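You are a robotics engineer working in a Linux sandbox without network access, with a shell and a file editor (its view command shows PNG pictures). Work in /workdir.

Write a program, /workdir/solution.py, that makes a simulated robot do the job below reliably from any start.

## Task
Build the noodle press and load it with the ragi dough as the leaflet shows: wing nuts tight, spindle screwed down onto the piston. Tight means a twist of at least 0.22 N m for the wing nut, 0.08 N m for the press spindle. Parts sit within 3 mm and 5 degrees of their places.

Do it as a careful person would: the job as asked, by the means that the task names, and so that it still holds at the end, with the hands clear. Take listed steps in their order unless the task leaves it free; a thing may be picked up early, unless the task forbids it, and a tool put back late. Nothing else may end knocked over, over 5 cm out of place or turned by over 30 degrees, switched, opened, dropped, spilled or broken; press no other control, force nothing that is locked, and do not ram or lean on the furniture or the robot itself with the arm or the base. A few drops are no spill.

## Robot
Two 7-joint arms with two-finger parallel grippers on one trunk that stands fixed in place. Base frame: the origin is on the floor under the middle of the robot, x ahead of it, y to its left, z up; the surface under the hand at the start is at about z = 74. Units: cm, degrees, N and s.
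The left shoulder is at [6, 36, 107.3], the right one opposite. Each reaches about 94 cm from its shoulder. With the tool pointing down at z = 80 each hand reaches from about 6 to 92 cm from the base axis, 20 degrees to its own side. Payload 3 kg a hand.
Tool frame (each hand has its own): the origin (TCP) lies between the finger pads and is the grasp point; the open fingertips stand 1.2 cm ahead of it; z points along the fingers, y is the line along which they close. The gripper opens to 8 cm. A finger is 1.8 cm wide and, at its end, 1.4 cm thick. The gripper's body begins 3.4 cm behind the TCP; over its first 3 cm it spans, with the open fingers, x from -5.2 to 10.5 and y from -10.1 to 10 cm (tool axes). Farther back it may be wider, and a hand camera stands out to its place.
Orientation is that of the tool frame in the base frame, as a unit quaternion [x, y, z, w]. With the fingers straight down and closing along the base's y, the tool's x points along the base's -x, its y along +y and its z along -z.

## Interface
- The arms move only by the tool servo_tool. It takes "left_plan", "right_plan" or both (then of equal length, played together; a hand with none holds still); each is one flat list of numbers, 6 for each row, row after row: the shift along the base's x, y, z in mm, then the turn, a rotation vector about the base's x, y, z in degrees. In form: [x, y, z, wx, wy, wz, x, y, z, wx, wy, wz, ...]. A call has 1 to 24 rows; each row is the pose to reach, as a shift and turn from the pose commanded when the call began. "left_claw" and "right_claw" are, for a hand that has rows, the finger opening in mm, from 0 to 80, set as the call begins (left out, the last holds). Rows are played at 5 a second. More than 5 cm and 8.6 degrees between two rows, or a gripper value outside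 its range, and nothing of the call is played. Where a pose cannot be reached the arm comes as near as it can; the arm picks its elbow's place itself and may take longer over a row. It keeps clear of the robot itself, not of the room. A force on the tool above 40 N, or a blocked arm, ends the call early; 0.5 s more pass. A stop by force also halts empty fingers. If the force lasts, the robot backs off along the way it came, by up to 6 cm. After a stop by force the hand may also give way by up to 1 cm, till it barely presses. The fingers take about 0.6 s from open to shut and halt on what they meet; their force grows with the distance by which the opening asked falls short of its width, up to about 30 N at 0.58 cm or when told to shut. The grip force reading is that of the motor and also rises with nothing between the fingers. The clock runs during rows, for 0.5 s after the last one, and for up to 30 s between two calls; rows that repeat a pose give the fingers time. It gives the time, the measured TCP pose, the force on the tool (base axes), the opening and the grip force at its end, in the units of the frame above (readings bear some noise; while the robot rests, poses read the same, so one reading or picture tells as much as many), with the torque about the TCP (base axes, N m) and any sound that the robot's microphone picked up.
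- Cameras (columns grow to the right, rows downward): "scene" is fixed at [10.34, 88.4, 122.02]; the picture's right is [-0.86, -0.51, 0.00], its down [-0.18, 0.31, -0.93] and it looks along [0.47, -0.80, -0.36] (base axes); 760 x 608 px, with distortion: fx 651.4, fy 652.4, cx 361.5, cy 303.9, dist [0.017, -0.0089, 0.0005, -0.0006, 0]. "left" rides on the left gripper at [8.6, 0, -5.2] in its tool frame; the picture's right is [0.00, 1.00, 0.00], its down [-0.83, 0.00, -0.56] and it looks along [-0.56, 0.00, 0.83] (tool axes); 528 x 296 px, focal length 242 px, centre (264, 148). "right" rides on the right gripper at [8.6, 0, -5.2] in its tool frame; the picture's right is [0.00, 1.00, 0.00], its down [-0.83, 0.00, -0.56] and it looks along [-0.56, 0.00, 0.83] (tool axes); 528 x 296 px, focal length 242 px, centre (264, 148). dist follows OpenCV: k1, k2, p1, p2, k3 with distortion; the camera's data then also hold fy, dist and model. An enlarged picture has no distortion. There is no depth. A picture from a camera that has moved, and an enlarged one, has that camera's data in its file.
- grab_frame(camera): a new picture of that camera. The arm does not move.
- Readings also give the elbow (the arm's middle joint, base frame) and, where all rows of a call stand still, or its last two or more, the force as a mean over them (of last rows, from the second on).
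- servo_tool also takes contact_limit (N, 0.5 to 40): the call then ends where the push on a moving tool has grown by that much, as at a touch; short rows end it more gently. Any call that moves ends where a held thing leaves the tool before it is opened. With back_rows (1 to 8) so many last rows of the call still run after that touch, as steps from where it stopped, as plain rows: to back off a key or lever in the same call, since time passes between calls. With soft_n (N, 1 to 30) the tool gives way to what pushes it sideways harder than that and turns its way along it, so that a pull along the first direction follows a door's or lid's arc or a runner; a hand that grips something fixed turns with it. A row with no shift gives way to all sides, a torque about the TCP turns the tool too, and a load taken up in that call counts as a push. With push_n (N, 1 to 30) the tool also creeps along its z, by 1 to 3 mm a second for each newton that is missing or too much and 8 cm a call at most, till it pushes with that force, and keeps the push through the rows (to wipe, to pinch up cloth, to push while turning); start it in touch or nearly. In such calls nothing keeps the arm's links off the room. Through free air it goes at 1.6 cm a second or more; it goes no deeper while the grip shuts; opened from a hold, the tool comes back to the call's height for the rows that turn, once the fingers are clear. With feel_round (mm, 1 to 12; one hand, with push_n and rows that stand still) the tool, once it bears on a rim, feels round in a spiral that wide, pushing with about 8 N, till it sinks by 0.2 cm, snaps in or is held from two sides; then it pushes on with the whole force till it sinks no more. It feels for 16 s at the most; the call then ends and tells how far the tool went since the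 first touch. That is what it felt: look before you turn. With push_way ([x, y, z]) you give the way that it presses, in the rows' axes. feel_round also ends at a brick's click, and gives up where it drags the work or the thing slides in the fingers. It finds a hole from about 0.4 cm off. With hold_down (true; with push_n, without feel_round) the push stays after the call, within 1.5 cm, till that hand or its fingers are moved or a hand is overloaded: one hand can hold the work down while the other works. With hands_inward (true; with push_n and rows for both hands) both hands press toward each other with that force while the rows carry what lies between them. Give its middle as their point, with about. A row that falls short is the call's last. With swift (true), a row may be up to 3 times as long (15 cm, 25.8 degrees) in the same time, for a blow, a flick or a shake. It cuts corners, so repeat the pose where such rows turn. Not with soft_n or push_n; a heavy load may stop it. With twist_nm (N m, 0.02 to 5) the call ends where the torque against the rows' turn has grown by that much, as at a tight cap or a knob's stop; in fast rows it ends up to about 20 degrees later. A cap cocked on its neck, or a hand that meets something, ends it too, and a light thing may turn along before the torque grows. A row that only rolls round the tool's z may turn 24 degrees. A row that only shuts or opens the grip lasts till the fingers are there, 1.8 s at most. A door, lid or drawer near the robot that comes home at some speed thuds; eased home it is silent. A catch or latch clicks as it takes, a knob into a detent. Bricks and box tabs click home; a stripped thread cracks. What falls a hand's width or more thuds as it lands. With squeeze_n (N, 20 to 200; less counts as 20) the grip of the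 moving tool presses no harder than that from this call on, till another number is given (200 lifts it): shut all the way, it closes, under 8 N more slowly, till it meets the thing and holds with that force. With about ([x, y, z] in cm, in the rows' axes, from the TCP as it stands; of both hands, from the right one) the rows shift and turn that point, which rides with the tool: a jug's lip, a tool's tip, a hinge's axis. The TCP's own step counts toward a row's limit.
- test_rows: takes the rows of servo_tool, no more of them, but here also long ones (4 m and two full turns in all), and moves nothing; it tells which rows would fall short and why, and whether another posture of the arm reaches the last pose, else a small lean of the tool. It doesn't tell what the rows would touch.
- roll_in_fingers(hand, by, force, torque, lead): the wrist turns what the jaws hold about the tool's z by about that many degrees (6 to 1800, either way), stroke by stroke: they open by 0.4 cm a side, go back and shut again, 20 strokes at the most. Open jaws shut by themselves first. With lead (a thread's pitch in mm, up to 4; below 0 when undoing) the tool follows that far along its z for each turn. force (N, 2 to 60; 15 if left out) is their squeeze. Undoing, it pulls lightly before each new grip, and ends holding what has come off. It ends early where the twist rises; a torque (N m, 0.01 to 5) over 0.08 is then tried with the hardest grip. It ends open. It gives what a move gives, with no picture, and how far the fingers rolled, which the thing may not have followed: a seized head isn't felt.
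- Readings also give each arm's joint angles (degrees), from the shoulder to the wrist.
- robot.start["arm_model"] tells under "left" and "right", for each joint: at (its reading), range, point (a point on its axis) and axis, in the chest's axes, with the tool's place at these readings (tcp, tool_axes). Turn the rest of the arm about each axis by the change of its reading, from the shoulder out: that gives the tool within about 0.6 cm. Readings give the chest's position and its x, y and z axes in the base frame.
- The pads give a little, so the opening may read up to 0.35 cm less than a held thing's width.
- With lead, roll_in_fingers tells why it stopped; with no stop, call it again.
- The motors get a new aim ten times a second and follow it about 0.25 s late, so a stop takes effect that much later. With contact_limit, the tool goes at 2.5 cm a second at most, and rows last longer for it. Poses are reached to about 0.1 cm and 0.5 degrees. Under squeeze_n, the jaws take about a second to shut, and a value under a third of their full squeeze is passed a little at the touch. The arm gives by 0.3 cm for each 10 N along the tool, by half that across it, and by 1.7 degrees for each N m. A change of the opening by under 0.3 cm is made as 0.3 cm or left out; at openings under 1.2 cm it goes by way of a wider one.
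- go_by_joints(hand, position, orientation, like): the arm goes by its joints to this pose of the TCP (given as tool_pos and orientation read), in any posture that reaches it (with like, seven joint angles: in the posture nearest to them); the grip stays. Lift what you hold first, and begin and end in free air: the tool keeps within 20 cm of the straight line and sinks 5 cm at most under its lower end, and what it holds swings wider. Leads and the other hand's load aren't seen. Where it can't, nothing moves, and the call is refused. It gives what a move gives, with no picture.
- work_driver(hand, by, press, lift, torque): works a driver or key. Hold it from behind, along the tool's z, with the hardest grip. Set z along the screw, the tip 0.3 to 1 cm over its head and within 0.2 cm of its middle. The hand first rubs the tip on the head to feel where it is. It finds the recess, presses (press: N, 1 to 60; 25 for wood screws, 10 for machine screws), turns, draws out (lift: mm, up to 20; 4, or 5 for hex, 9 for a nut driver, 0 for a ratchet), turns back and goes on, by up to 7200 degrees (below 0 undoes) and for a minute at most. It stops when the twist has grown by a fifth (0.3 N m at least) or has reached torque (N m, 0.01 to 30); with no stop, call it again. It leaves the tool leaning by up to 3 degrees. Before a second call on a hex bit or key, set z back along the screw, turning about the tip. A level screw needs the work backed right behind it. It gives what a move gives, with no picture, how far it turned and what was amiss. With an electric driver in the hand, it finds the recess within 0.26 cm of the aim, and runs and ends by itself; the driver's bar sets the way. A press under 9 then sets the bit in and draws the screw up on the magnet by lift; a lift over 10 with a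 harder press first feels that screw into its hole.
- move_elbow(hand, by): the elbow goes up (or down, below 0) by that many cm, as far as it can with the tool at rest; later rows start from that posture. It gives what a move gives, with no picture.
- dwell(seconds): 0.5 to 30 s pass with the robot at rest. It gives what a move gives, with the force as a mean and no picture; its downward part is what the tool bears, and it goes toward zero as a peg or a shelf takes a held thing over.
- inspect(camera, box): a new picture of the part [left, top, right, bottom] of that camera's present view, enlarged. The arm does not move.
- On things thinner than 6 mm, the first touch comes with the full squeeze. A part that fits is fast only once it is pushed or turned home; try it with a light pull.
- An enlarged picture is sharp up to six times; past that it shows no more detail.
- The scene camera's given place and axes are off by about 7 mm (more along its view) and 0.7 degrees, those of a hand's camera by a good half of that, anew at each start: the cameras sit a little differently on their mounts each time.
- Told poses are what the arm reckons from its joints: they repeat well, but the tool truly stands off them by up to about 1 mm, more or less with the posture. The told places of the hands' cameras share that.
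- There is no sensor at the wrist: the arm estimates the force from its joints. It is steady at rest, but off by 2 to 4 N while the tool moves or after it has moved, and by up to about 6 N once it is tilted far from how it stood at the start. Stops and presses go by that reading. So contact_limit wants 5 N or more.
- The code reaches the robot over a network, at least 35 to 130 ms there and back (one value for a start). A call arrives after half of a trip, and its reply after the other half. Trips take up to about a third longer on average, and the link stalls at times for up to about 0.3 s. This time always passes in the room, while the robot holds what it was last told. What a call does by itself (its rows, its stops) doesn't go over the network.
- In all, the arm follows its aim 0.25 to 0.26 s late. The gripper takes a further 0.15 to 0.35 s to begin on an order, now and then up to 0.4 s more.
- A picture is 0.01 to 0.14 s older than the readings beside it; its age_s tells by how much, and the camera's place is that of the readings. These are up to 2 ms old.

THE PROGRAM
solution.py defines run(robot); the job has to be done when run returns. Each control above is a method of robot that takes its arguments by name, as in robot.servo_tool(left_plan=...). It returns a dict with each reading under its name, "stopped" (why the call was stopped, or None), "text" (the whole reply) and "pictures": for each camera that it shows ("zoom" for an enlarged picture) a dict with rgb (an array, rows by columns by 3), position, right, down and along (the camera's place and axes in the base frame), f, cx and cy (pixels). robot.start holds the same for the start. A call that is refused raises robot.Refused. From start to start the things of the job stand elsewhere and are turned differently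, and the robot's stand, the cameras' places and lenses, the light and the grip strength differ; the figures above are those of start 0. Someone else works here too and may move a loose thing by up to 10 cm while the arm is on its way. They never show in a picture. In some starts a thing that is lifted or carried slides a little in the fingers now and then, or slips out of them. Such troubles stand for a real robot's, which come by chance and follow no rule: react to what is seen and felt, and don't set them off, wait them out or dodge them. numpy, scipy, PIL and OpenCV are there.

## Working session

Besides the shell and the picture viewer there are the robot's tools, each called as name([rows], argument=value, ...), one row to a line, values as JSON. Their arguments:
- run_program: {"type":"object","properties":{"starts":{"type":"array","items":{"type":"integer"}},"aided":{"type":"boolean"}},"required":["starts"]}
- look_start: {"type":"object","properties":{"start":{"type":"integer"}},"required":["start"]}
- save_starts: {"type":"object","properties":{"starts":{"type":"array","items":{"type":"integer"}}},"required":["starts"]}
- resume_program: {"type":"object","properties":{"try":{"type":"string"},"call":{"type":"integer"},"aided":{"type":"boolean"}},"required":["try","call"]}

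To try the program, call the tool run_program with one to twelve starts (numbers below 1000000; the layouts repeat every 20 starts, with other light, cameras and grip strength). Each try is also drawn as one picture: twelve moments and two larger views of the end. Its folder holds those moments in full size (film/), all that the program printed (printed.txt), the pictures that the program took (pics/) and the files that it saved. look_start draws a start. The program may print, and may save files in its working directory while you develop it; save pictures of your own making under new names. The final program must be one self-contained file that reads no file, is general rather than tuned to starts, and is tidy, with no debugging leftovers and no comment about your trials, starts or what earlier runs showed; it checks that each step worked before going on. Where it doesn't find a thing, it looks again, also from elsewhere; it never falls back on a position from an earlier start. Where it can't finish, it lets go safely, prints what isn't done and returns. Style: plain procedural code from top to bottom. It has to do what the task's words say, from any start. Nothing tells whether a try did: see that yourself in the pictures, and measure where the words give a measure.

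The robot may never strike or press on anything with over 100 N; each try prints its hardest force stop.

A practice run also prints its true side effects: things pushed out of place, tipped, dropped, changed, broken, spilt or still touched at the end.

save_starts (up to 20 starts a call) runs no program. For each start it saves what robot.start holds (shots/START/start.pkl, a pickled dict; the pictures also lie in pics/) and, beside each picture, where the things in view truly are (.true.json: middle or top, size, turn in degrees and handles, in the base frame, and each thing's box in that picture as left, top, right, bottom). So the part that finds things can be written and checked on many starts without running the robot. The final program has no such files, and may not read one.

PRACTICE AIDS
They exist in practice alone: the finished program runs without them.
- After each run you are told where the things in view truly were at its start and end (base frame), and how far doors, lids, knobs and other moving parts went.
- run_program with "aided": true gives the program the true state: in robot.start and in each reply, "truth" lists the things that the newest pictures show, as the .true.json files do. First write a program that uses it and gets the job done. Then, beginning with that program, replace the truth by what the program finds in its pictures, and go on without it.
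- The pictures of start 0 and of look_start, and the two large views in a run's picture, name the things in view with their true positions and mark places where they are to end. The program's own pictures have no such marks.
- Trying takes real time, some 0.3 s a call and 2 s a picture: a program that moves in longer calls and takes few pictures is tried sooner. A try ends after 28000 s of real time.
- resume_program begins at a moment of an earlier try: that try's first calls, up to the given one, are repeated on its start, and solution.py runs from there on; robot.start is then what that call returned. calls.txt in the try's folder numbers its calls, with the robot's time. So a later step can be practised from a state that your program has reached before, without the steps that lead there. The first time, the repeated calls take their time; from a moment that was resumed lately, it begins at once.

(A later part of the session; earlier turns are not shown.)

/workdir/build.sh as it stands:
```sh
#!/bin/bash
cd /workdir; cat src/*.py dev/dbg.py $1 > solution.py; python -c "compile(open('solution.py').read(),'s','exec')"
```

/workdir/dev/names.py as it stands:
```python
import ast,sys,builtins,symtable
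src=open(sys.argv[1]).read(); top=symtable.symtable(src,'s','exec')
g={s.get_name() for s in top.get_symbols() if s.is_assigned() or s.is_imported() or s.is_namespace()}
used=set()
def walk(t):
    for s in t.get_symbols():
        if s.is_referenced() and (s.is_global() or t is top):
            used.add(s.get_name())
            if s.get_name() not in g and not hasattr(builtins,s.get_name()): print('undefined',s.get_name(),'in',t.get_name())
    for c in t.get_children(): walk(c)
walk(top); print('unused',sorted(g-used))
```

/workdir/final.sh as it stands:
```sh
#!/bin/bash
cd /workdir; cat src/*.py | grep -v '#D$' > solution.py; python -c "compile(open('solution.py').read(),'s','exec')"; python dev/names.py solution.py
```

```bash
cd /workdir && ./final.sh && cp solution.py /tmp/final_2.py && rm -rf /tmp/src_064 && cp -r src /tmp/src_064 && ./build.sh dev/x0.py
```

```text
unused ['WING', 'filled', 'run']
```

run_program(starts=[110,111,112,113,114,115,116,117,118,119,120,125])

```text
start 110: the program ran to its end; ended at 1633 s after 1054 calls; force stops 0; side effects: none; picture: runs/064_start110/film.png
truly, at the start (base frame, cm): press base middle [61.1, 4.9, 82.0], turned -90.0 degrees; steel noodle dish middle [42.3, 16.1, 75.2], turned 77.0 degrees; barrel cradle middle [65.2, 24.0, 75.8], turned -98.0 degrees; head plate middle [65.6, 43.1, 75.0], turned -21.0 degrees; press barrel middle [64.7, -21.0, 77.0], turned 64.0 degrees; noodle die middle [47.4, -5.0, 74.6], turned 99.0 degrees; ragi dough middle [44.0, -20.4, 75.9], turned -93.0 degrees; brass piston middle [53.2, -16.7, 75.6], turned -126.0 degrees; black press leg middle [70.1, -12.7, 76.7], turned 179.0 degrees; steel press sleeve middle [73.4, 6.5, 77.1], turned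 31.0 degrees; black press leg middle [55.7, -10.6, 76.7], turned 175.0 degrees; steel press sleeve middle [64.4, -13.9, 77.1], turned 137.0 degrees; black press leg middle [45.7, 2.2, 76.7], turned -86.0 degrees; steel press sleeve middle [51.8, -28.4, 77.1], turned 138.0 degrees; wing nut middle [78.9, -26.8, 74.9], turned -58.0 degrees; wing nut middle [58.1, -33.8, 74.9], turned 60.0 degrees
truly, at the end (base frame, cm): press base middle [61.1, 4.9, 82.0], turned -90.0 degrees; steel noodle dish middle [61.1, 5.1, 77.0], turned 13.0 degrees; barrel cradle middle [62.9, 5.0, 81.7], turned -90.0 degrees; head plate middle [62.8, 5.0, 89.3], turned -89.0 degrees; press barrel middle [61.1, 4.9, 83.9], turned 80.0 degrees; brass piston middle [61.1, 4.9, 86.1], turned -111.0 degrees; black press leg middle [57.7, 10.8, 78.5], turned -161.0 degrees; steel press sleeve middle [57.7, -1.0, 85.2], turned 25.0 degrees; black press leg middle [57.7, -0.9, 78.5], turned 176.0 degrees; steel press sleeve middle [57.7, 10.8, 85.2], turned 157.0 degrees; black press leg middle [67.9, 5.0, 78.5], turned -66.0 degrees; steel press sleeve middle [68.0, 4.9, 85.2], turned 155.0 degrees; wing nut middle [57.7, 10.8, 90.1], turned -32.0 degrees; wing nut middle [67.9, 5.0, 90.2], turned 169.0 degrees; wing nut middle [57.7, -1.0, 90.2], turned 142.0 degrees; press spindle middle [61.1, 5.0, 92.1], turned 45.0 degrees
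The press is built and loaded.

start 111: the program ran to its end; ended at 1572 s after 1050 calls; force stops 0; side effects: none; picture: runs/064_start111/film.png
truly, at the start (base frame, cm): press base middle [63.0, 25.0, 82.0], turned -90.0 degrees; steel noodle dish middle [44.9, 20.7, 75.2], turned 39.0 degrees; barrel cradle middle [72.2, 43.9, 75.8], turned -99.0 degrees; head plate middle [74.3, 61.3, 75.0], turned 4.0 degrees; press barrel middle [62.9, -18.5, 77.0], turned -113.0 degrees; noodle die middle [60.0, -6.4, 74.6], turned 125.0 degrees; ragi dough middle [49.1, 4.4, 75.9], turned -96.0 degrees; brass piston middle [52.1, -4.8, 75.6], turned -78.0 degrees; black press leg middle [76.2, 21.2, 76.7], turned 104.0 degrees; steel press sleeve middle [47.2, -11.3, 77.1], turned -72.0 degrees; black press leg middle [64.8, 11.6, 76.7], turned -20.0 degrees; steel press sleeve middle [84.0, 1.1, 77.1], turned 145.0 degrees; black press leg middle [77.9, 14.8, 76.7], turned -84.0 degrees; steel press sleeve middle [73.5, -4.9, 77.1], turned -53.0 degrees; wing nut middle [81.3, 26.7, 74.9], turned -137.0 degrees; wing nut middle [70.2, 6.3, 74.9], turned -129.0 degrees
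truly, at the end (base frame, cm): press base middle [62.8, 25.1, 82.0], turned -91.0 degrees; steel noodle dish middle [62.9, 25.1, 77.0], turned -20.0 degrees; barrel cradle middle [64.6, 25.1, 81.7], turned -91.0 degrees; head plate middle [61.9, 26.6, 89.3], turned 29.0 degrees; press barrel middle [62.8, 25.1, 83.9], turned -56.0 degrees; brass piston middle [62.7, 25.2, 86.1], turned -17.0 degrees; black press leg middle [59.3, 19.3, 78.5], turned 82.0 degrees; steel press sleeve middle [69.6, 24.9, 85.2], turned -33.0 degrees; black press leg middle [69.6, 24.9, 78.5], turned -9.0 degrees; steel press sleeve middle [59.5, 31.0, 85.2], turned 142.0 degrees; black press leg middle [59.5, 31.1, 78.5], turned -57.0 degrees; steel press sleeve middle [59.3, 19.3, 85.2], turned -33.0 degrees; wing nut middle [59.3, 19.3, 90.1], turned 177.0 degrees; wing nut middle [69.6, 25.0, 90.1], turned -179.0 degrees; wing nut middle [59.5, 31.0, 90.1], turned -171.0 degrees; press spindle middle [62.7, 25.1, 92.1], turned 64.0 degrees
The press is built and loaded.

start 112: the program ran to its end; ended at 1706 s after 1142 calls; force stops 0; side effects: none; picture: runs/064_start112/film.png
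truly, at the start (base frame, cm): press base middle [47.0, 16.3, 82.0], turned 80.0 degrees; steel noodle dish middle [38.2, 35.1, 75.2], turned -28.0 degrees; barrel cradle middle [59.0, 39.5, 75.8], turned -58.0 degrees; head plate middle [62.6, 63.0, 75.0], turned 31.0 degrees; press barrel middle [50.2, -21.1, 77.0], turned -83.0 degrees; noodle die middle [70.5, -12.2, 74.6], turned 129.0 degrees; ragi dough middle [37.5, -1.6, 75.9], turned -100.0 degrees; brass piston middle [66.1, 3.6, 75.6], turned -5.0 degrees; black press leg middle [58.6, -4.3, 76.7], turned -44.0 degrees; steel press sleeve middle [46.9, 0.2, 77.1], turned 160.0 degrees; black press leg middle [55.7, 2.7, 76.7], turned 33.0 degrees; steel press sleeve middle [64.3, 22.6, 77.1], turned -126.0 degrees; black press leg middle [62.9, -15.7, 76.7], turned -63.0 degrees; steel press sleeve middle [69.0, 21.1, 77.1], turned 2.0 degrees; wing nut middle [68.8, 11.3, 74.9], turned -148.0 degrees; wing nut middle [33.1, 24.7, 74.9], turned -143.0 degrees
truly, at the end (base frame, cm): press base middle [49.3, 16.1, 82.0], turned 37.0 degrees; steel noodle dish middle [49.2, 16.0, 77.0], turned 175.0 degrees; barrel cradle middle [51.0, 16.2, 81.7], turned -82.0 degrees; head plate middle [51.0, 16.3, 89.3], turned -83.0 degrees; press barrel middle [49.4, 15.9, 83.9], turned -92.0 degrees; brass piston middle [49.4, 15.9, 86.1], turned -40.0 degrees; black press leg middle [45.2, 21.5, 78.5], turned -76.0 degrees; steel press sleeve middle [56.1, 17.0, 85.2], turned 148.0 degrees; black press leg middle [46.7, 9.8, 78.5], turned -7.0 degrees; steel press sleeve middle [46.7, 9.8, 85.2], turned -166.0 degrees; black press leg middle [56.1, 16.9, 78.5], turned -66.0 degrees; steel press sleeve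 middle [45.2, 21.4, 85.2], turned -49.0 degrees; wing nut middle [45.2, 21.5, 90.2], turned -56.0 degrees; wing nut middle [46.7, 9.8, 90.2], turned -54.0 degrees; wing nut middle [56.1, 16.9, 90.1], turned -48.0 degrees; press spindle middle [49.3, 16.1, 92.1], turned 7.0 degrees
Not done: spindle

start 113: the program ran to its end; ended at 1700 s after 1081 calls; force stops 0; side effects: none; picture: runs/064_start113/film.png
truly, at the start (base frame, cm): press base middle [56.3, 16.1, 82.0], turned -90.0 degrees; steel noodle dish middle [39.8, 18.9, 75.2], turned -12.0 degrees; barrel cradle middle [67.2, 36.9, 75.8], turned -94.0 degrees; head plate middle [61.3, 62.2, 75.0], turned -53.0 degrees; press barrel middle [64.6, -28.2, 77.0], turned 151.0 degrees; noodle die middle [67.1, -6.3, 74.6], turned -50.0 degrees; ragi dough middle [46.3, 0.8, 75.9], turned -98.0 degrees; brass piston middle [55.2, -20.9, 75.6], turned 154.0 degrees; black press leg middle [38.1, 7.9, 76.7], turned -106.0 degrees; steel press sleeve middle [45.8, -27.3, 77.1], turned -141.0 degrees; black press leg middle [54.4, 2.9, 76.7], turned 155.0 degrees; steel press sleeve middle [70.7, 7.2, 77.1], turned -96.0 degrees; black press leg middle [53.4, -7.3, 76.7], turned -93.0 degrees; steel press sleeve middle [72.6, -17.5, 77.1], turned -64.0 degrees; wing nut middle [62.1, 2.7, 74.9], turned 14.0 degrees; wing nut middle [66.1, -13.1, 74.9], turned -10.0 degrees
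truly, at the end (base frame, cm): press base middle [56.3, 16.1, 82.0], turned -90.0 degrees; steel noodle dish middle [56.2, 16.1, 77.0], turned 13.0 degrees; barrel cradle middle [57.9, 16.1, 81.7], turned -91.0 degrees; head plate middle [57.9, 16.2, 89.3], turned -90.0 degrees; press barrel middle [56.2, 16.0, 83.9], turned -152.0 degrees; brass piston middle [56.2, 16.0, 86.1], turned -164.0 degrees; black press leg middle [63.1, 16.1, 78.5], turned -80.0 degrees; steel press sleeve middle [63.1, 16.1, 85.2], turned -90.0 degrees; black press leg middle [52.8, 10.2, 78.5], turned 165.0 degrees; steel press sleeve middle [52.8, 10.3, 85.2], turned -103.0 degrees; black press leg middle [52.9, 22.0, 78.5], turned -73.0 degrees; steel press sleeve middle [52.9, 22.0, 85.2], turned -28.0 degrees; wing nut middle [52.8, 10.2, 90.1], turned -36.0 degrees; wing nut middle [63.1, 16.1, 90.1], turned -9.0 degrees; wing nut middle [52.9, 22.0, 90.1], turned 169.0 degrees; press spindle middle [56.2, 16.2, 92.1], turned 53.0 degrees
The press is built and loaded.

start 114: the program ran to its end; ended at 1709 s after 1105 calls; force stops 0; side effects: none; picture: runs/064_start114/film.png
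truly, at the start (base frame, cm): press base middle [59.3, 1.4, 82.0], turned -90.0 degrees; steel noodle dish middle [47.5, 19.8, 75.2], turned 10.0 degrees; barrel cradle middle [64.4, 23.4, 75.8], turned -59.0 degrees; head plate middle [64.3, 44.1, 75.0], turned -109.0 degrees; press barrel middle [70.3, -29.7, 77.0], turned -66.0 degrees; noodle die middle [49.8, -34.1, 74.6], turned 171.0 degrees; ragi dough middle [45.1, -15.3, 75.9], turned -95.0 degrees; brass piston middle [44.6, -6.1, 75.6], turned -113.0 degrees; black press leg middle [38.4, 12.7, 76.7], turned -126.0 degrees; steel press sleeve middle [64.7, -15.9, 77.1], turned -107.0 degrees; black press leg middle [48.1, -27.8, 76.7], turned -91.0 degrees; steel press sleeve middle [55.8, -16.6, 77.1], turned -15.0 degrees; black press leg middle [47.3, -23.0, 76.7], turned -134.0 degrees; steel press sleeve middle [54.1, -25.6, 77.1], turned 48.0 degrees; wing nut middle [36.3, -3.8, 74.9], turned 96.0 degrees; wing nut middle [71.5, 4.2, 74.9], turned -110.0 degrees
truly, at the end (base frame, cm): press base middle [59.3, 1.4, 82.0], turned -90.0 degrees; steel noodle dish middle [59.4, 1.3, 77.0], turned 57.0 degrees; barrel cradle middle [61.0, 1.4, 81.7], turned -90.0 degrees; head plate middle [58.5, -0.1, 89.3], turned 150.0 degrees; press barrel middle [59.3, 1.4, 83.9], turned -7.0 degrees; brass piston middle [59.2, 1.5, 86.1], turned -96.0 degrees; black press leg middle [55.8, -4.5, 78.5], turned -158.0 degrees; steel press sleeve middle [55.9, 7.3, 85.2], turned -77.0 degrees; black press leg middle [66.1, 1.3, 78.5], turned -132.0 degrees; steel press sleeve middle [55.9, -4.5, 85.2], turned -17.0 degrees; black press leg middle [55.9, 7.3, 78.5], turned -101.0 degrees; steel press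 sleeve middle [66.0, 1.4, 85.2], turned 66.0 degrees; wing nut middle [66.1, 1.4, 90.1], turned 156.0 degrees; wing nut middle [55.9, 7.3, 90.1], turned 163.0 degrees; wing nut middle [55.9, -4.5, 90.2], turned 140.0 degrees; press spindle middle [59.3, 1.4, 92.1], turned 42.0 degrees
The press is built and loaded.

start 115: the program ran to its end; ended at 1646 s after 1059 calls; force stops 0; side effects: none; picture: runs/064_start115/film.png
truly, at the start (base frame, cm): press base middle [53.4, 19.5, 82.0], turned -92.0 degrees; steel noodle dish middle [41.0, 42.6, 75.2], turned 94.0 degrees; barrel cradle middle [59.8, 38.4, 75.8], turned -86.0 degrees; head plate middle [66.7, 60.4, 75.0], turned -61.0 degrees; press barrel middle [59.7, -24.1, 77.0], turned 142.0 degrees; noodle die middle [34.6, 11.3, 74.6], turned -55.0 degrees; ragi dough middle [35.9, -0.7, 75.9], turned -82.0 degrees; brass piston middle [47.8, -6.5, 75.6], turned -1.0 degrees; black press leg middle [43.7, -14.0, 76.7], turned -171.0 degrees; steel press sleeve middle [46.7, -0.8, 77.1], turned 15.0 degrees; black press leg middle [61.7, -16.1, 76.7], turned 62.0 degrees; steel press sleeve middle [60.5, -5.0, 77.1], turned -103.0 degrees; black press leg middle [57.7, 3.0, 76.7], turned 93.0 degrees; steel press sleeve middle [40.7, 19.5, 77.1], turned -129.0 degrees; wing nut middle [37.2, -16.4, 74.9], turned 62.0 degrees; wing nut middle [35.3, 20.9, 74.9], turned -177.0 degrees
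truly, at the end (base frame, cm): press base middle [53.4, 19.5, 82.0], turned -92.0 degrees; steel noodle dish middle [53.3, 19.6, 77.0], turned 35.0 degrees; barrel cradle middle [55.1, 19.4, 81.7], turned -92.0 degrees; head plate middle [55.1, 19.5, 89.3], turned -92.0 degrees; press barrel middle [53.4, 19.6, 83.9], turned -174.0 degrees; brass piston middle [53.5, 19.5, 86.1], turned 31.0 degrees; black press leg middle [60.2, 19.3, 78.5], turned -124.0 degrees; steel press sleeve middle [50.2, 25.6, 85.2], turned 41.0 degrees; black press leg middle [50.2, 25.5, 78.5], turned 99.0 degrees; steel press sleeve middle [60.2, 19.3, 85.2], turned -83.0 degrees; black press leg middle [49.8, 13.7, 78.5], turned 94.0 degrees; steel press sleeve middle [49.8, 13.8, 85.2], turned -136.0 degrees; wing nut middle [60.2, 19.3, 90.1], turned 175.0 degrees; wing nut middle [49.8, 13.8, 90.1], turned -30.0 degrees; wing nut middle [50.2, 25.5, 90.1], turned 174.0 degrees; press spindle middle [53.4, 19.6, 92.1], turned 56.0 degrees
The press is built and loaded.

start 116: the program ran to its end; ended at 1532 s after 1040 calls; force stops 0; side effects: none; picture: runs/064_start116/film.png
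truly, at the start (base frame, cm): press base middle [52.6, 18.3, 82.0], turned -90.0 degrees; steel noodle dish middle [38.0, 34.1, 75.2], turned -89.0 degrees; barrel cradle middle [60.5, 36.9, 75.8], turned -97.0 degrees; head plate middle [74.8, 58.7, 75.0], turned 114.0 degrees; press barrel middle [71.4, -10.4, 77.0], turned 169.0 degrees; noodle die middle [47.7, -18.0, 74.6], turned -87.0 degrees; ragi dough middle [39.5, -1.5, 75.9], turned -98.0 degrees; brass piston middle [50.3, 0.6, 75.6], turned 85.0 degrees; black press leg middle [40.3, 21.5, 76.7], turned -86.0 degrees; steel press sleeve middle [59.4, 4.4, 77.1], turned -17.0 degrees; black press leg middle [37.1, -19.5, 76.7], turned -44.0 degrees; steel press sleeve middle [40.9, 12.4, 77.1], turned 104.0 degrees; black press leg middle [35.9, 19.8, 76.7], turned -87.0 degrees; steel press sleeve middle [47.6, -10.0, 77.1], turned -134.0 degrees; wing nut middle [62.1, -22.7, 74.9], turned 98.0 degrees; wing nut middle [31.8, 6.9, 74.9], turned 91.0 degrees
truly, at the end (base frame, cm): press base middle [52.5, 18.3, 82.0], turned -90.0 degrees; steel noodle dish middle [52.5, 18.2, 77.0], turned -104.0 degrees; barrel cradle middle [54.2, 18.3, 81.7], turned -90.0 degrees; head plate middle [51.6, 19.7, 89.3], turned 30.0 degrees; press barrel middle [52.5, 18.3, 83.9], turned -146.0 degrees; brass piston middle [52.5, 18.2, 86.1], turned 84.0 degrees; black press leg middle [49.1, 12.4, 78.5], turned -100.0 degrees; steel press sleeve middle [49.2, 24.2, 85.2], turned -11.0 degrees; black press leg middle [59.3, 18.3, 78.5], turned 2.0 degrees; steel press sleeve middle [49.1, 12.4, 85.2], turned 93.0 degrees; black press leg middle [49.1, 24.2, 78.5], turned -89.0 degrees; steel press sleeve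 middle [59.3, 18.2, 85.2], turned -94.0 degrees; wing nut middle [59.3, 18.3, 90.2], turned 1.0 degrees; wing nut middle [49.1, 24.2, 90.2], turned 133.0 degrees; wing nut middle [49.1, 12.4, 90.1], turned -30.0 degrees; press spindle middle [52.5, 18.3, 92.1], turned -125.0 degrees
The press is built and loaded.

start 117: the program ran to its end; ended at 1518 s after 1040 calls; force stops 1, the hardest at 40 N; side effects: none; picture: runs/064_start117/film.png
truly, at the start (base frame, cm): press base middle [59.9, 14.4, 82.0], turned -87.0 degrees; steel noodle dish middle [41.0, 28.4, 75.2], turned -60.0 degrees; barrel cradle middle [65.5, 34.7, 75.8], turned -69.0 degrees; head plate middle [72.1, 63.5, 75.0], turned 75.0 degrees; press barrel middle [75.5, -18.4, 77.0], turned -122.0 degrees; noodle die middle [60.0, -26.1, 74.6], turned 55.0 degrees; ragi dough middle [41.0, 0.7, 75.9], turned -106.0 degrees; brass piston middle [48.8, -14.6, 75.6], turned -42.0 degrees; black press leg middle [36.0, -10.2, 76.7], turned -91.0 degrees; steel press sleeve middle [52.2, 0.0, 77.1], turned -119.0 degrees; black press leg middle [36.5, 16.4, 76.7], turned -169.0 degrees; steel press sleeve middle [47.0, 9.6, 77.1], turned 129.0 degrees; black press leg middle [54.0, -7.0, 76.7], turned -85.0 degrees; steel press sleeve middle [71.7, 1.5, 77.1], turned 27.0 degrees; wing nut middle [64.2, 0.6, 74.9], turned 159.0 degrees; wing nut middle [61.1, -8.8, 74.9], turned 132.0 degrees
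truly, at the end (base frame, cm): press base middle [59.9, 14.4, 82.0], turned -87.0 degrees; steel noodle dish middle [59.8, 14.3, 77.0], turned -69.0 degrees; barrel cradle middle [61.6, 14.6, 81.7], turned -87.0 degrees; head plate middle [58.9, 15.8, 89.3], turned 34.0 degrees; press barrel middle [59.9, 14.4, 83.9], turned -76.0 degrees; brass piston middle [59.9, 14.4, 86.1], turned -26.0 degrees; black press leg middle [66.6, 14.7, 78.5], turned -62.0 degrees; steel press sleeve middle [66.7, 14.8, 85.2], turned -69.0 degrees; black press leg middle [56.8, 8.3, 78.5], turned -170.0 degrees; steel press sleeve middle [56.8, 8.3, 85.2], turned 134.0 degrees; black press leg middle [56.2, 20.1, 78.5], turned -58.0 degrees; steel press sleeve middle [56.2, 20.1, 85.2], turned 43.0 degrees; wing nut middle [56.8, 8.3, 90.2], turned 151.0 degrees; wing nut middle [66.7, 14.7, 90.2], turned -176.0 degrees; wing nut middle [56.2, 20.1, 90.1], turned 168.0 degrees; press spindle middle [59.9, 14.4, 92.1], turned 53.0 degrees
The press is built and loaded.

start 118: the program ran to its end; ended at 1685 s after 1097 calls; force stops 0; side effects: none; picture: runs/064_start118/film.png
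truly, at the start (base frame, cm): press base middle [48.7, 8.5, 82.0], turned -90.0 degrees; steel noodle dish middle [43.1, 30.1, 75.2], turned -84.0 degrees; barrel cradle middle [59.3, 29.5, 75.8], turned -93.0 degrees; head plate middle [76.8, 50.6, 75.0], turned -27.0 degrees; press barrel middle [56.5, -20.6, 77.0], turned 14.0 degrees; noodle die middle [62.6, -0.9, 74.6], turned 79.0 degrees; ragi dough middle [44.3, -6.7, 75.9], turned -83.0 degrees; brass piston middle [48.3, -17.1, 75.6], turned -180.0 degrees; black press leg middle [36.4, 5.5, 76.7], turned 124.0 degrees; steel press sleeve middle [66.5, 16.9, 77.1], turned 32.0 degrees; black press leg middle [35.8, -6.0, 76.7], turned -2.0 degrees; steel press sleeve middle [67.7, -11.1, 77.1], turned -168.0 degrees; black press leg middle [31.0, -3.0, 76.7], turned -23.0 degrees; steel press sleeve middle [56.0, -3.6, 77.1], turned -8.0 degrees; wing nut middle [35.3, 17.5, 74.9], turned 3.0 degrees; wing nut middle [78.6, -16.7, 74.9], turned -127.0 degrees
truly, at the end (base frame, cm): press base middle [48.6, 8.5, 82.0], turned -91.0 degrees; steel noodle dish middle [48.6, 8.4, 77.0], turned -174.0 degrees; barrel cradle middle [50.2, 8.5, 81.7], turned -91.0 degrees; head plate middle [50.3, 8.5, 89.3], turned -90.0 degrees; press barrel middle [48.6, 8.4, 83.9], turned 61.0 degrees; brass piston middle [48.6, 8.5, 86.1], turned -166.0 degrees; black press leg middle [45.1, 2.6, 78.5], turned 136.0 degrees; steel press sleeve middle [45.3, 14.4, 85.2], turned 16.0 degrees; black press leg middle [45.3, 14.4, 78.5], turned 19.0 degrees; steel press sleeve middle [55.4, 8.3, 85.2], turned -138.0 degrees; black press leg middle [55.3, 8.4, 78.5], turned 5.0 degrees; steel press sleeve middle [45.1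, 2.7, 85.2], turned -50.0 degrees; wing nut middle [45.1, 2.6, 90.1], turned 137.0 degrees; wing nut middle [45.3, 14.4, 90.1], turned 164.0 degrees; wing nut middle [55.4, 8.4, 90.1], turned -41.0 degrees; press spindle middle [48.6, 8.5, 92.1], turned 42.0 degrees
The press is built and loaded.

start 119: the program ran to its end; ended at 1550 s after 1006 calls; force stops 0; side effects: none; picture: runs/064_start119/film.png
truly, at the start (base frame, cm): press base middle [53.0, 10.0, 82.0], turned -90.0 degrees; steel noodle dish middle [36.4, 33.6, 75.2], turned 5.0 degrees; barrel cradle middle [61.6, 30.4, 75.8], turned -69.0 degrees; head plate middle [70.8, 51.3, 75.0], turned -18.0 degrees; press barrel middle [67.5, -32.1, 77.0], turned -100.0 degrees; noodle die middle [45.8, -32.1, 74.6], turned 93.0 degrees; ragi dough middle [40.1, -11.6, 75.9], turned -96.0 degrees; brass piston middle [47.1, 25.8, 75.6], turned 53.0 degrees; black press leg middle [40.6, 7.2, 76.7], turned -129.0 degrees; steel press sleeve middle [60.3, -31.7, 77.1], turned 120.0 degrees; black press leg middle [31.5, -20.1, 76.7], turned -116.0 degrees; steel press sleeve middle [69.2, 5.8, 77.1], turned -149.0 degrees; black press leg middle [31.6, 7.3, 76.7], turned -50.0 degrees; steel press sleeve middle [52.6, -3.3, 77.1], turned 107.0 degrees; wing nut middle [53.1, -8.7, 74.9], turned 132.0 degrees; wing nut middle [38.5, 0.4, 74.9], turned -37.0 degrees
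truly, at the end (base frame, cm): press base middle [53.0, 10.0, 82.0], turned -90.0 degrees; steel noodle dish middle [53.0, 10.0, 77.0], turned -30.0 degrees; barrel cradle middle [54.7, 10.0, 81.7], turned -90.0 degrees; head plate middle [54.6, 10.0, 89.3], turned -90.0 degrees; press barrel middle [52.9, 10.0, 83.9], turned -38.0 degrees; brass piston middle [52.9, 10.0, 86.1], turned 52.0 degrees; black press leg middle [49.5, 4.1, 78.5], turned -106.0 degrees; steel press sleeve middle [59.8, 10.0, 85.2], turned 165.0 degrees; black press leg middle [59.7, 10.0, 78.5], turned -85.0 degrees; steel press sleeve middle [49.6, 15.9, 85.2], turned 172.0 degrees; black press leg middle [49.6, 15.9, 78.5], turned -29.0 degrees; steel press sleeve middle [49.5, 4.1, 85.2], turned 82.0 degrees; wing nut middle [49.6, 15.9, 90.1], turned 166.0 degrees; wing nut middle [49.5, 4.1, 90.1], turned 147.0 degrees; wing nut middle [59.8, 10.0, 90.2], turned -29.0 degrees; press spindle middle [52.9, 10.0, 92.1], turned -133.0 degrees
The press is built and loaded.

start 120: the program ran to its end; ended at 1564 s after 1023 calls; force stops 0; side effects: none; picture: runs/064_start120/film.png
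truly, at the start (base frame, cm): press base middle [61.5, 4.6, 82.0], turned -84.0 degrees; steel noodle dish middle [54.7, 21.5, 75.2], turned -91.0 degrees; barrel cradle middle [71.0, 23.2, 75.8], turned -90.0 degrees; head plate middle [83.1, 43.0, 75.0], turned -24.0 degrees; press barrel middle [46.3, -35.6, 77.0], turned 74.0 degrees; noodle die middle [57.8, -36.4, 74.6], turned 49.0 degrees; ragi dough middle [50.9, -19.5, 75.9], turned -99.0 degrees; brass piston middle [60.9, -17.4, 75.6], turned -152.0 degrees; black press leg middle [77.7, -21.4, 76.7], turned 113.0 degrees; steel press sleeve middle [75.3, 12.4, 77.1], turned 64.0 degrees; black press leg middle [42.7, -24.5, 76.7], turned 101.0 degrees; steel press sleeve middle [47.0, -2.2, 77.1], turned 84.0 degrees; black press leg middle [78.0, -39.8, 76.7], turned 31.0 degrees; steel press sleeve middle [61.2, -25.5, 77.1], turned 66.0 degrees; wing nut middle [76.9, -28.2, 74.9], turned 93.0 degrees; wing nut middle [47.0, 3.8, 74.9], turned -50.0 degrees
truly, at the end (base frame, cm): press base middle [61.5, 4.5, 82.0], turned -84.0 degrees; steel noodle dish middle [61.6, 4.6, 77.0], turned -144.0 degrees; barrel cradle middle [60.8, 3.0, 81.7], turned 156.0 degrees; head plate middle [63.2, 4.7, 89.3], turned -84.0 degrees; press barrel middle [61.4, 4.6, 83.9], turned 141.0 degrees; brass piston middle [61.4, 4.5, 86.1], turned -164.0 degrees; black press leg middle [58.7, -1.7, 78.5], turned 131.0 degrees; steel press sleeve middle [57.6, 10.1, 85.2], turned 43.0 degrees; black press leg middle [57.5, 10.1, 78.5], turned 133.0 degrees; steel press sleeve middle [58.7, -1.7, 85.2], turned 75.0 degrees; black press leg middle [68.3, 5.2, 78.5], turned 71.0 degrees; steel press sleeve middle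 [68.2, 5.2, 85.2], turned 99.0 degrees; wing nut middle [68.3, 5.2, 90.2], turned -41.0 degrees; wing nut middle [58.7, -1.6, 90.1], turned 136.0 degrees; wing nut middle [57.6, 10.1, 90.1], turned -33.0 degrees; press spindle middle [61.5, 4.5, 92.1], turned 45.0 degrees
The press is built and loaded.

start 125: the program ran to its end; ended at 1770 s after 1232 calls; force stops 0; side effects: none; picture: runs/064_start125/film.png
truly, at the start (base frame, cm): press base middle [47.2, 9.7, 82.0], turned -91.0 degrees; steel noodle dish middle [30.8, 12.7, 75.2], turned -167.0 degrees; barrel cradle middle [52.6, 30.1, 75.8], turned -79.0 degrees; head plate middle [57.3, 52.4, 75.0], turned 55.0 degrees; press barrel middle [53.6, -28.5, 77.0], turned 9.0 degrees; noodle die middle [32.3, -0.3, 74.6], turned -22.0 degrees; ragi dough middle [38.6, -15.2, 75.9], turned -63.0 degrees; brass piston middle [44.0, -27.9, 75.6], turned 72.0 degrees; black press leg middle [57.1, -17.2, 76.7], turned 172.0 degrees; steel press sleeve middle [61.0, 10.0, 77.1], turned 44.0 degrees; black press leg middle [64.6, -24.9, 76.7], turned 165.0 degrees; steel press sleeve middle [60.5, -3.9, 77.1], turned 126.0 degrees; black press leg middle [58.1, -12.2, 76.7], turned -70.0 degrees; steel press sleeve middle [53.8, -4.9, 77.1], turned 145.0 degrees; wing nut middle [30.1, -27.6, 74.9], turned 66.0 degrees; wing nut middle [60.9, 15.6, 74.9], turned -113.0 degrees
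truly, at the end (base frame, cm): press base middle [47.2, 9.7, 82.0], turned -91.0 degrees; steel noodle dish middle [47.2, 9.7, 77.0], turned -168.0 degrees; barrel cradle middle [48.9, 9.8, 81.7], turned -91.0 degrees; head plate middle [46.4, 11.2, 89.3], turned 29.0 degrees; press barrel middle [47.2, 9.7, 83.9], turned 55.0 degrees; brass piston middle [47.2, 9.7, 86.1], turned 101.0 degrees; black press leg middle [44.0, 15.6, 78.5], turned -165.0 degrees; steel press sleeve middle [43.7, 3.9, 85.2], turned 27.0 degrees; black press leg middle [54.0, 9.7, 78.5], turned -159.0 degrees; steel press sleeve middle [54.0, 9.6, 85.2], turned 142.0 degrees; black press leg middle [43.8, 3.9, 78.5], turned -64.0 degrees; steel press sleeve middle [43.9, 15.7, 85.2], turned 149.0 degrees; wing nut middle [54.0, 9.6, 90.1], turned -19.0 degrees; wing nut middle [43.7, 3.9, 90.1], turned -38.0 degrees; wing nut middle [43.9, 15.7, 90.1], turned 167.0 degrees; press spindle middle [47.2, 9.7, 92.1], turned 42.0 degrees
The press is built and loaded.
```

```bash
cd /workdir; awk '/===== 17/{f=1} f' runs/064_start112/trace.txt | cut -c1-170 | head -150; grep -n "40 N\|STOP" runs/064_start117/trace.txt | grep -v "changed by as much\|twist" | cut -c1-250
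```

```text
143:[325 460] STOP stopped in row 1 (left hand): the held thing left the tool; the commanded pose is now the measured o
223:[445 607] STOP stopped in row 1 (left hand): the force on the tool passed its limit at 40 N (the readings are from 
288:[610 855] STOP stopped in row 7 (left hand): the torque grew by the amount asked; the commanded pose is now the mea
343:[771 1109] STOP stopped in row 6 (left hand): the torque grew by the amount asked; the commanded pose is now the mea
398:[934 1361] STOP stopped in row 7 (right hand): the torque grew by the amount asked; the commanded pose is now the me
428:[1028 1503] STOP stopped in row 21 (left hand): the torque grew by the amount asked; the commanded pose is now the me
```

View /workdir/runs/064_start112/film.png

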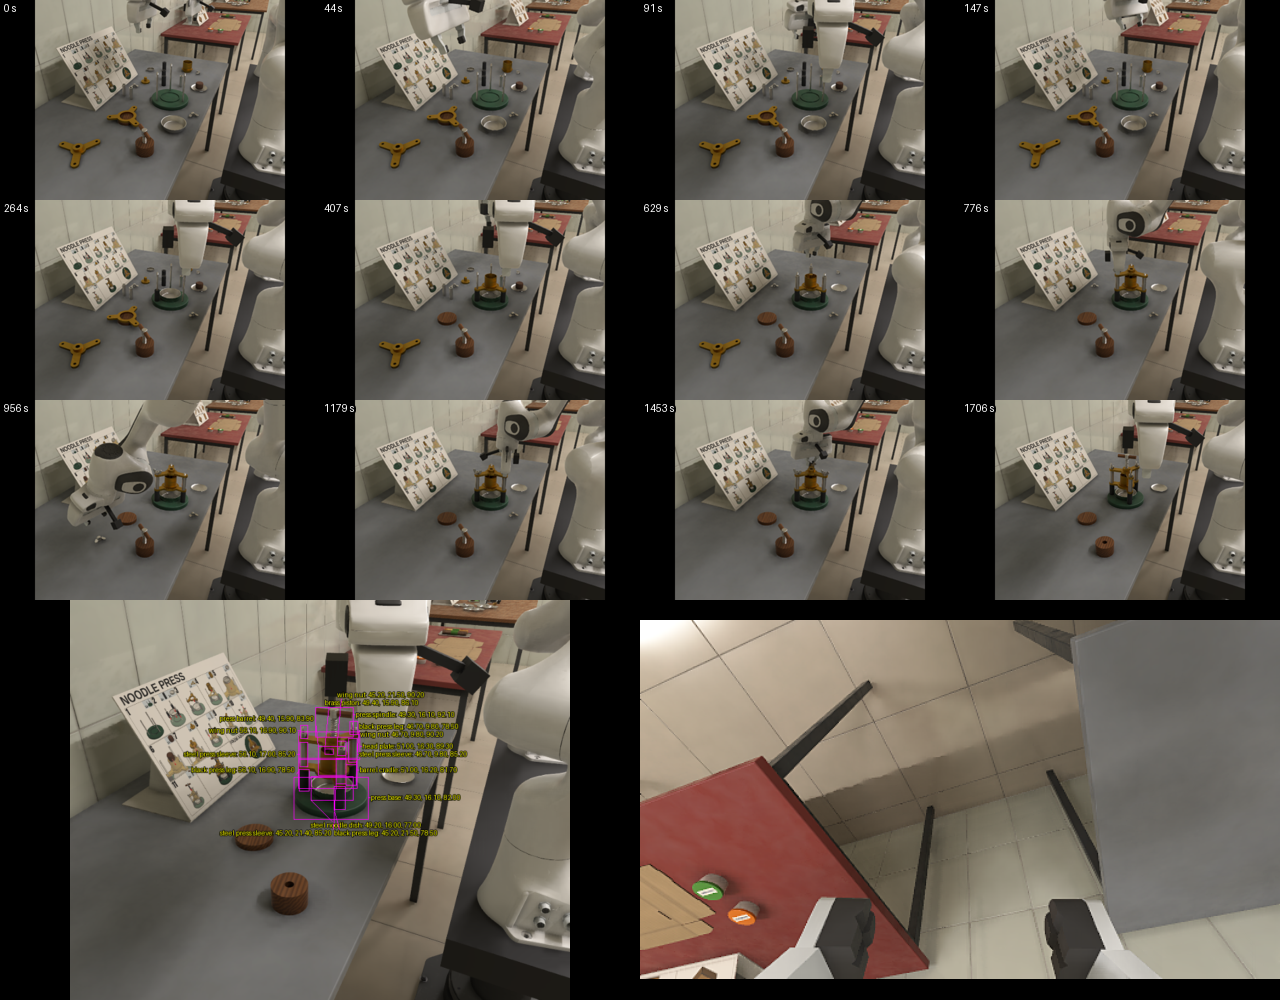

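```bash
cd /workdir && awk '/===== 16/{f=1} f' runs/064_start112/trace.txt | cut -c1-150 | grep -v "^.*way " | head -90; sed -n 215,230p runs/064_start117/trace.txt | cut -c1-330
```

```text
[972 1478] ===== 16 spindle
[979 1485] sight spindle  -0.10  -0.01   0.07 rv [0.   0.   0.22] 0.83
[981 1488] sight spindle   0.04  -0.01   0.13 rv [ 0.01 -0.01 -0.15] 0.75
[983 1492] gripped p [42.75 52.08 82.72] rv [  0.12   0.   -41.37] F [-2.2, 0.3, -0.3] Tz 0.07 gap 1.9 26.1
[984 1492] held spindle   0.00   0.07  -0.11 rv [ 0.54 -0.75 -0.45] 0.83 gap 1.9 
[986 1493] held spindle   0.01   0.03  -0.02 rv [ 0.2   0.41 -0.31] 0.84 gap 1.9 
[990 1501] held spindle   0.01  -0.00   0.01 rv [ 0.01 -0.21 -0.13] 0.84 gap 1.9 
[992 1501] press   0.08  -0.14  -0.01 rv [-0. -0.  0.] 0.81
[993 1503] err [-0.02  0.02  0.39] [ 0.05 -0.09 -0.13]
[994 1505] STOP stopped in row 9 (left hand): the force on the tool changed by as much as was asked; the commanded p
[995 1506] touch -0.25 p [47.06 16.49 97.87] rv [ 0.59  0.83 48.52] F [-8.8, 5.6, 2.8] Tz 0.15 gap 1.92 26.3
[997 1511] turned -0.44 p [47.01 16.22 97.68] rv [ -0.49   0.98 -71.45] F [-9.4, -5.0, 1.2] Tz 0.13 gap 1.92 25.6
[998 1514] turned -0.62 p [46.87 16.4  97.5 ] rv [  1.86   0.   168.63] F [-14.9, 2.4, 4.1] Tz 0.01 gap 1.9 25.9
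[999 1516] pull 0.01 p [46.88 16.4  97.51] rv [  2.03   0.   168.62] F [-11.3, -0.1, -7.4] Tz 0.01 gap 1.9 25.9
[1006 1528] stroke left 2.35/2.35 j7 -135 p [46.99 16.24 97.87] rv [  -0.49   -0.   -160.3 ] F [-19.7, -1.5, 8.4] Tz 0.15 gap 1.89 25.5
[1012 1539] stroke left 2.21/2.21 j7 -136 p [47.28 16.29 97.73] rv [   0.33   -0.   -160.66] F [-20.4, -0.9, 8.7] Tz 0.16 gap 1.9 26.0
[1018 1551] stroke left 2.06/2.06 j7 -136 p [47.39 16.36 97.58] rv [  -0.      0.32 -159.96] F [-20.4, -1.8, 10.6] Tz 0.2 gap 1.9 26.0
[1024 1562] stroke left 1.80/1.80 j7 -136 p [47.41 16.45 97.32] rv [  -0.32   -0.   -159.96] F [-20.4, -1.1, 12.5] Tz 0.21 gap 1.9 26.1
[1030 1574] stroke left 1.34/1.34 j7 -136 p [47.44 16.56 96.86] rv [   0.33   -0.16 -160.08] F [-19.4, -1.8, 7.8] Tz 0.17 gap 1.96 26.4
[1036 1585] stroke left 0.97/0.97 j7 -136 p [47.39 16.54 96.49] rv [  -0.65    0.33 -160.08] F [-18.3, -1.7, 3.8] Tz 0.15 gap 1.96 26.5
[1042 1598] STOP stopped in row 16 (left hand): the torque grew by the amount asked; the commanded pose is now the me
[1042 1598] stroke left 1.05/1.05 j7 -94 p [47.17 16.03 96.57] rv [  -0.41   -0.   -117.74] F [-15.6, -5.7, -1.1] Tz 0.21 gap 1.79 25.7
[1045 1601] tighten [0.26, 0.26, 0.27] idle 0.10 yaw -47
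[1049 1606] tighten [0.24, 0.22, 0.21] idle 0.10 yaw -49
[1053 1610] tighten [0.3, 0.3, 0.25] idle 0.10 yaw -52
[1057 1614] tighten [0.21, 0.21, 0.22] idle 0.10 yaw -54
[1061 1618] tighten [0.26, 0.23, 0.25] idle 0.10 yaw -57
[1065 1622] tighten [0.29, 0.25, 0.24] idle 0.10 yaw -59
[1069 1626] tighten [0.28, 0.3, 0.29] idle 0.10 yaw -62
[1073 1630] tighten [0.33, 0.34, 0.32] idle 0.10 yaw -64
[1077 1634] tighten [0.35, 0.35, 0.35] idle 0.10 yaw -67
[1081 1639] tighten [0.27, 0.25, 0.27] idle 0.10 yaw -69
[1085 1643] tighten [0.34, 0.34, 0.33] idle 0.10 yaw -72
[1089 1647] tighten [0.31, 0.29, 0.31] idle 0.10 yaw -74
[1093 1651] tighten [0.39, 0.39, 0.4] idle 0.10 yaw -77
[1097 1655] tighten [0.31, 0.34, 0.34] idle 0.10 yaw -79
[1101 1659] tighten [0.4, 0.41, 0.4] idle 0.10 yaw -82
[1105 1663] tighten [0.37, 0.36, 0.39] idle 0.10 yaw -85
[1109 1667] tighten [0.3, 0.29, 0.34] idle 0.10 yaw -87
[1113 1672] tighten [0.19, 0.2, 0.18] idle 0.10 yaw -90
[1117 1676] tighten [0.09, 0.08, 0.1] idle 0.10 yaw -92
[1121 1680] tighten [0.14, 0.16, 0.16] idle 0.10 yaw -95
[1125 1684] tighten [0.05, 0.03, 0.02] idle 0.10 yaw -98
[1129 1688] tighten [-0.02, -0.05, -0.03] idle 0.10 yaw -100
[1133 1692] tighten [0.18, 0.18, 0.15] idle 0.10 yaw -102
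[1137 1696] tighten [0.61, 0.58, 0.55] idle 0.10 yaw -105
[1138 1698] tighten open 0.20 true 0.38
[430 586] wiggle 0.06 0.00 p [56.4  20.05 94.46] rv [  0.11  -0.69 -11.93] F [-1.4, 1.8, 4.9] Tz 0.24 gap 1.77 30.1
[431 590] wiggle 0.12 -0.23 p [56.39 20.04 94.23] rv [  0.11  -0.69 -11.93] F [-0.8, 1.2, -0.8] Tz 0.26 gap 1.77 30.4
[433 594] down -0.01 p [56.36 20.06 87.71] rv [  0.11  -0.69 -11.93] F [0.8, 1.0, 0.9] Tz 0.27 gap 1.77 30.3
[436 597] seated sleeve   0.08   0.01   0.08 rv [-0.04  0.12  0.23] 0.96
[436 597] saved s10 at call 436
[436 597] ===== 11 sleeve
[441 601] sight sleeve  -0.00   0.02  -0.01 rv [-0.08  0.03 -0.3 ] 0.95
[443 604] sight sleeve   0.03   0.01  -0.02 rv [-0.08  0.03 -2.06] 0.95
[445 607] STOP stopped in row 1 (left hand): the force on the tool passed its limit at 40 N (the readings are from 
[446 608] gripped p [47.12  9.61 79.68] rv [  0.     0.   -32.99] F [0.0, 0.7, 1.6] Tz 0.12 gap 1.77 30.0
[447 608] held sleeve   0.01   0.07   0.15 rv [ 0.48 -0.18 -0.18] 0.94 gap 1.77 
[449 609] held sleeve   0.01  -0.03   0.04 rv [ 0.04  0.03 -0.3 ] 0.95 gap 1.77 
[449 609] way 9 12 12 23 23 23 23 23 23
[452 614] held sleeve   0.00   0.04   0.01 rv [ 0.01 -0.32  0.23] 0.98 gap 1.77 
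[454 614] press   0.02   0.04  -0.01 rv [-0.01  0.01  0.28] 0.83
[455 615] err [-0.   -0.02  0.41] [-0.31 -0.14 -0.27]
```

```bash
cd /workdir && ls runs/064_start112/film/ | tail -5; ls runs/064_start112/o09[89]*; awk '/===== 16/{f=1} f' runs/064_start110/trace.txt | cut -c1-150 | grep -v "^.*way " | head -24; awk '/===== 16/{f=1} f' runs/064_start112/trace.txt | tail -5; sed -n 990,1012p runs/064_start112/calls.txt; cat dev/dbg.py | sed -n 1,20p;  cat dev/dbg.py | sed -n 34,100p
```

```text
07_776s.png
08_956s.png
09_1179s.png
10_1453s.png
11_1706s.png
runs/064_start112/o0981_sight_spindle.jpg
runs/064_start112/o0984_held_spindle.jpg
runs/064_start112/o0986_held_spindle.jpg
runs/064_start112/o0990_held_spindle.jpg
runs/064_start112/o0992_press.jpg
[970 1492] ===== 16 spindle
[979 1504] sight spindle   0.00   0.10   0.05 rv [ 0.    0.02 -1.02] 0.88
[981 1507] sight spindle  -0.02  -0.00   0.07 rv [-0.    0.02  0.1 ] 0.88
[983 1511] gripped p [48.48 32.87 82.67] rv [  0.24  -0.12 -49.29] F [0.0, -0.2, 2.7] Tz 0.05 gap 1.9 28.2
[984 1511] held spindle   0.00   0.01  -0.08 rv [-0.75 -1.01 -0.23] 0.83 gap 1.9 
[986 1512] held spindle   0.01   0.05   0.00 rv [1.02 0.15 0.56] 0.81 gap 1.9 
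[990 1520] held spindle   0.01   0.08  -0.04 rv [ 0.54  0.12 -0.37] 0.87 gap 1.9 
[992 1520] press  -0.12   0.16  -0.03 rv [ 0.   -0.   -0.02] 0.99
[993 1522] err [0.02 0.09 0.44] [-0.05 -0.06  0.13]
[994 1524] STOP stopped in row 9 (left hand): the force on the tool changed by as much as was asked; the commanded p
[995 1525] touch -0.21 p [61.1   4.96 97.82] rv [ 0.35  0.82 45.69] F [-1.9, -0.2, 4.3] Tz 0.11 gap 1.9 28.5
[997 1530] turned -0.38 p [61.11  5.   97.65] rv [ -0.86   0.49 -74.31] F [1.1, -0.1, 0.2] Tz 0.06 gap 1.9 28.1
[998 1534] turned -0.52 p [61.15  4.98 97.51] rv [  1.67   0.17 165.63] F [3.6, 2.5, 2.2] Tz 0.21 gap 1.9 27.8
[999 1535] pull 0.00 p [61.15  4.98 97.51] rv [  1.67   0.17 165.4 ] F [7.0, 0.8, -6.8] Tz 0.23 gap 1.9 28.2
[1006 1547] stroke left 1.75/1.76 j7 -125 p [61.1   4.96 97.23] rv [  -0.5    -0.   -164.48] F [-3.1, -2.1, -0.5] Tz 0.12 gap 1.9 28.2
[1012 1558] stroke left 1.50/1.51 j7 -124 p [61.08  4.97 96.98] rv [  -0.33   -0.   -165.05] F [-4.8, -0.1, 1.1] Tz 0.23 gap 1.9 28.1
[1018 1568] stroke left 1.25/1.28 j7 -123 p [61.07  4.96 96.75] rv [  -0.5    -0.   -164.71] F [-6.5, -1.1, 3.7] Tz 0.09 gap 1.9 28.1
[1024 1580] stroke left 1.00/1.04 j7 -122 p [61.09  4.98 96.51] rv [  -0.17   -0.   -164.94] F [-2.9, -1.1, 3.4] Tz 0.05 gap 1.9 27.6
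[1030 1592] stroke left 0.75/0.72 j7 -121 p [61.07  4.98 96.19] rv [  -0.33    0.17 -164.6 ] F [-4.5, -1.8, -0.1] Tz 0.11 gap 1.9 27.9
[1036 1604] stroke left 0.50/0.49 j7 -119 p [61.07  4.98 95.96] rv [  -0.17   -0.   -164.6 ] F [-4.9, -1.8, -1.2] Tz 0.01 gap 1.9 27.7
[1042 1617] STOP stopped in row 21 (left hand): the torque grew by the amount asked; the commanded pose is now the me
[1042 1617] stroke left 0.32/0.32 j7 -107 p [61.13  5.01 95.79] rv [   0.16   -0.31 -152.34] F [0.7, -0.4, -0.1] Tz 0.38 gap 1.95 27.8
[1045 1620] tighten [0.32, 0.34, 0.34] idle 0.21 yaw -78
[1049 1624] tighten [1.11, 1.08, 1.03] idle 0.21 yaw -81
[1125 1684] tighten [0.05, 0.03, 0.02] idle 0.10 yaw -98
[1129 1688] tighten [-0.02, -0.05, -0.03] idle 0.10 yaw -100
[1133 1692] tighten [0.18, 0.18, 0.15] idle 0.10 yaw -102
[1137 1696] tighten [0.61, 0.58, 0.55] idle 0.10 yaw -105
[1138 1698] tighten open 0.20 true 0.38
990 1501.0 s inspect
991 1501.1 s grab_frame
992 1501.2 s inspect
993 1502.6 s servo_tool
994 1505.0 s servo_tool
995 1506.2 s servo_tool
996 1507.2 s servo_tool
997 1510.8 s servo_tool
998 1514.5 s servo_tool
999 1516.3 s servo_tool
1000 1517.3 s servo_tool
1001 1519.7 s servo_tool
1002 1520.5 s servo_tool
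1003 1522.7 s servo_tool
1004 1523.7 s servo_tool
1005 1525.3 s servo_tool
1006 1527.9 s servo_tool
1007 1530.0 s servo_tool
1008 1530.8 s servo_tool
1009 1533.0 s servo_tool
1010 1534.0 s servo_tool
1011 1535.6 s servo_tool
1012 1538.9 s servo_tool
import pickle,time,sys,os
np.set_printoptions(precision=2,suppress=True,linewidth=200)
_log=[]
def trace(*a):
    with open('trace.txt','a') as f: print('[%d %.0f]'%(state.get('calls',0),state['reading']['clock']),*a,file=f)
def desc(p): return '%6.2f %6.2f %6.2f rv %s'%(*p[:3,3],np.round(rotation_vector(p),2))
_command=command
def command(name,**k):
    r=_command(name,**k); state['calls']=state.get('calls',0)+1
    if r.get('stopped'): trace('STOP',r['stopped'][:100])
    e=extra(r)
    if name not in('inspect','grab_frame') and e and 'every row is' not in e: trace('   >',name,e[:200])
    return r
def extra(r):
    return ' | '.join(l for l in r['text'].split('\n') if l and not l.startswith(('stopped in','left_','right_','left j','right j','chest','clock','truth','stops so far')))
def show(h,tag=''):
    r=state['reading']; p=tool(h)
    trace(tag,'p',p[:3,3],'rv',rotation_vector(p@np.diag([-1.,1,-1,1])),'F',r[h+'_ft_force'],'Tz',r[h+'_wrist_torque'][2],'gap',r[h+'_finger_gap'],r[h+'_finger_force'])
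def save(name):
    pickle.dump({k:v for k,v in state.items() if k not in('robot','lens')},open(name+'.pkl','wb')); trace('saved',name,'at call',state['calls'])
NAMES={'press base':'base','steel noodle dish':'dish','barrel cradle':'cradle','head plate':'head plate','press barrel':'barrel','noodle die':'die','ragi dough':'dough','brass piston':'piston','black press leg':'leg','steel press sleeve':'sleeve','wing nut':'wing nut','press spindle':'spindle'}
_command2=command
def command(name,**k):
    r=_command2(name,**k)
    if r.get('truth'): state['truth']=r['truth']
    return r
def true_error(kind,pose,frame):
    if 'truth' not in state: return ''
    mid=apply(pose,SHAPES[kind]['middle'])
    ts=[t for t in state['truth'] if NAMES.get(t.get('name'))==kind]
    if not ts: return 'no truth'
    t=min(ts,key=lambda t:np.linalg.norm(t['centre']-mid))
    return 'TRUE err %s in tool %s tilt %s/%.1f'%((t['centre']-mid)@frame[:3,:3],apply(inverse(frame),t['centre']),t.get('tilt'),lean(pose))

_look_for=look_for
def look_for(thing):
    near=thing['pose'][:3,3].copy()
    r=_look_for(thing)
    trace('LOOKED',thing['kind'],r,'near',near,'est',apply(thing['pose'],SHAPES[thing['kind']]['middle']),'%.0f'%lean(thing['pose']),[(t['centre'],t.get('tilt')) for t in state.get('truth',[]) if NAMES.get(t.get('name'))==thing['kind']])
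    return r

_command3=command
def command(name,**k):
    r=_command3(name,**k)
    seen=state.setdefault('seen',{})
    for t in r.get('truth') or []:
        key=t.get('id') or t.get('name'); c=np.array(t['centre'])
        old=seen.setdefault(key,[])
        if not any(np.linalg.norm(c-o)<1.0 for o in old):
            held=state.get('held')
            n=COUNTS.get(NAMES.get(t.get('name')),1)
            if len(old)>=n and not (held and held['kind']==NAMES.get(t.get('name'))) and not (state['things'] and np.linalg.norm(c[:2]-the('base')['pose'][:2,3])<8): trace('MOVED',key,c,t.get('tilt'),'was',old[:3])
            old.append(c)
    return r
```

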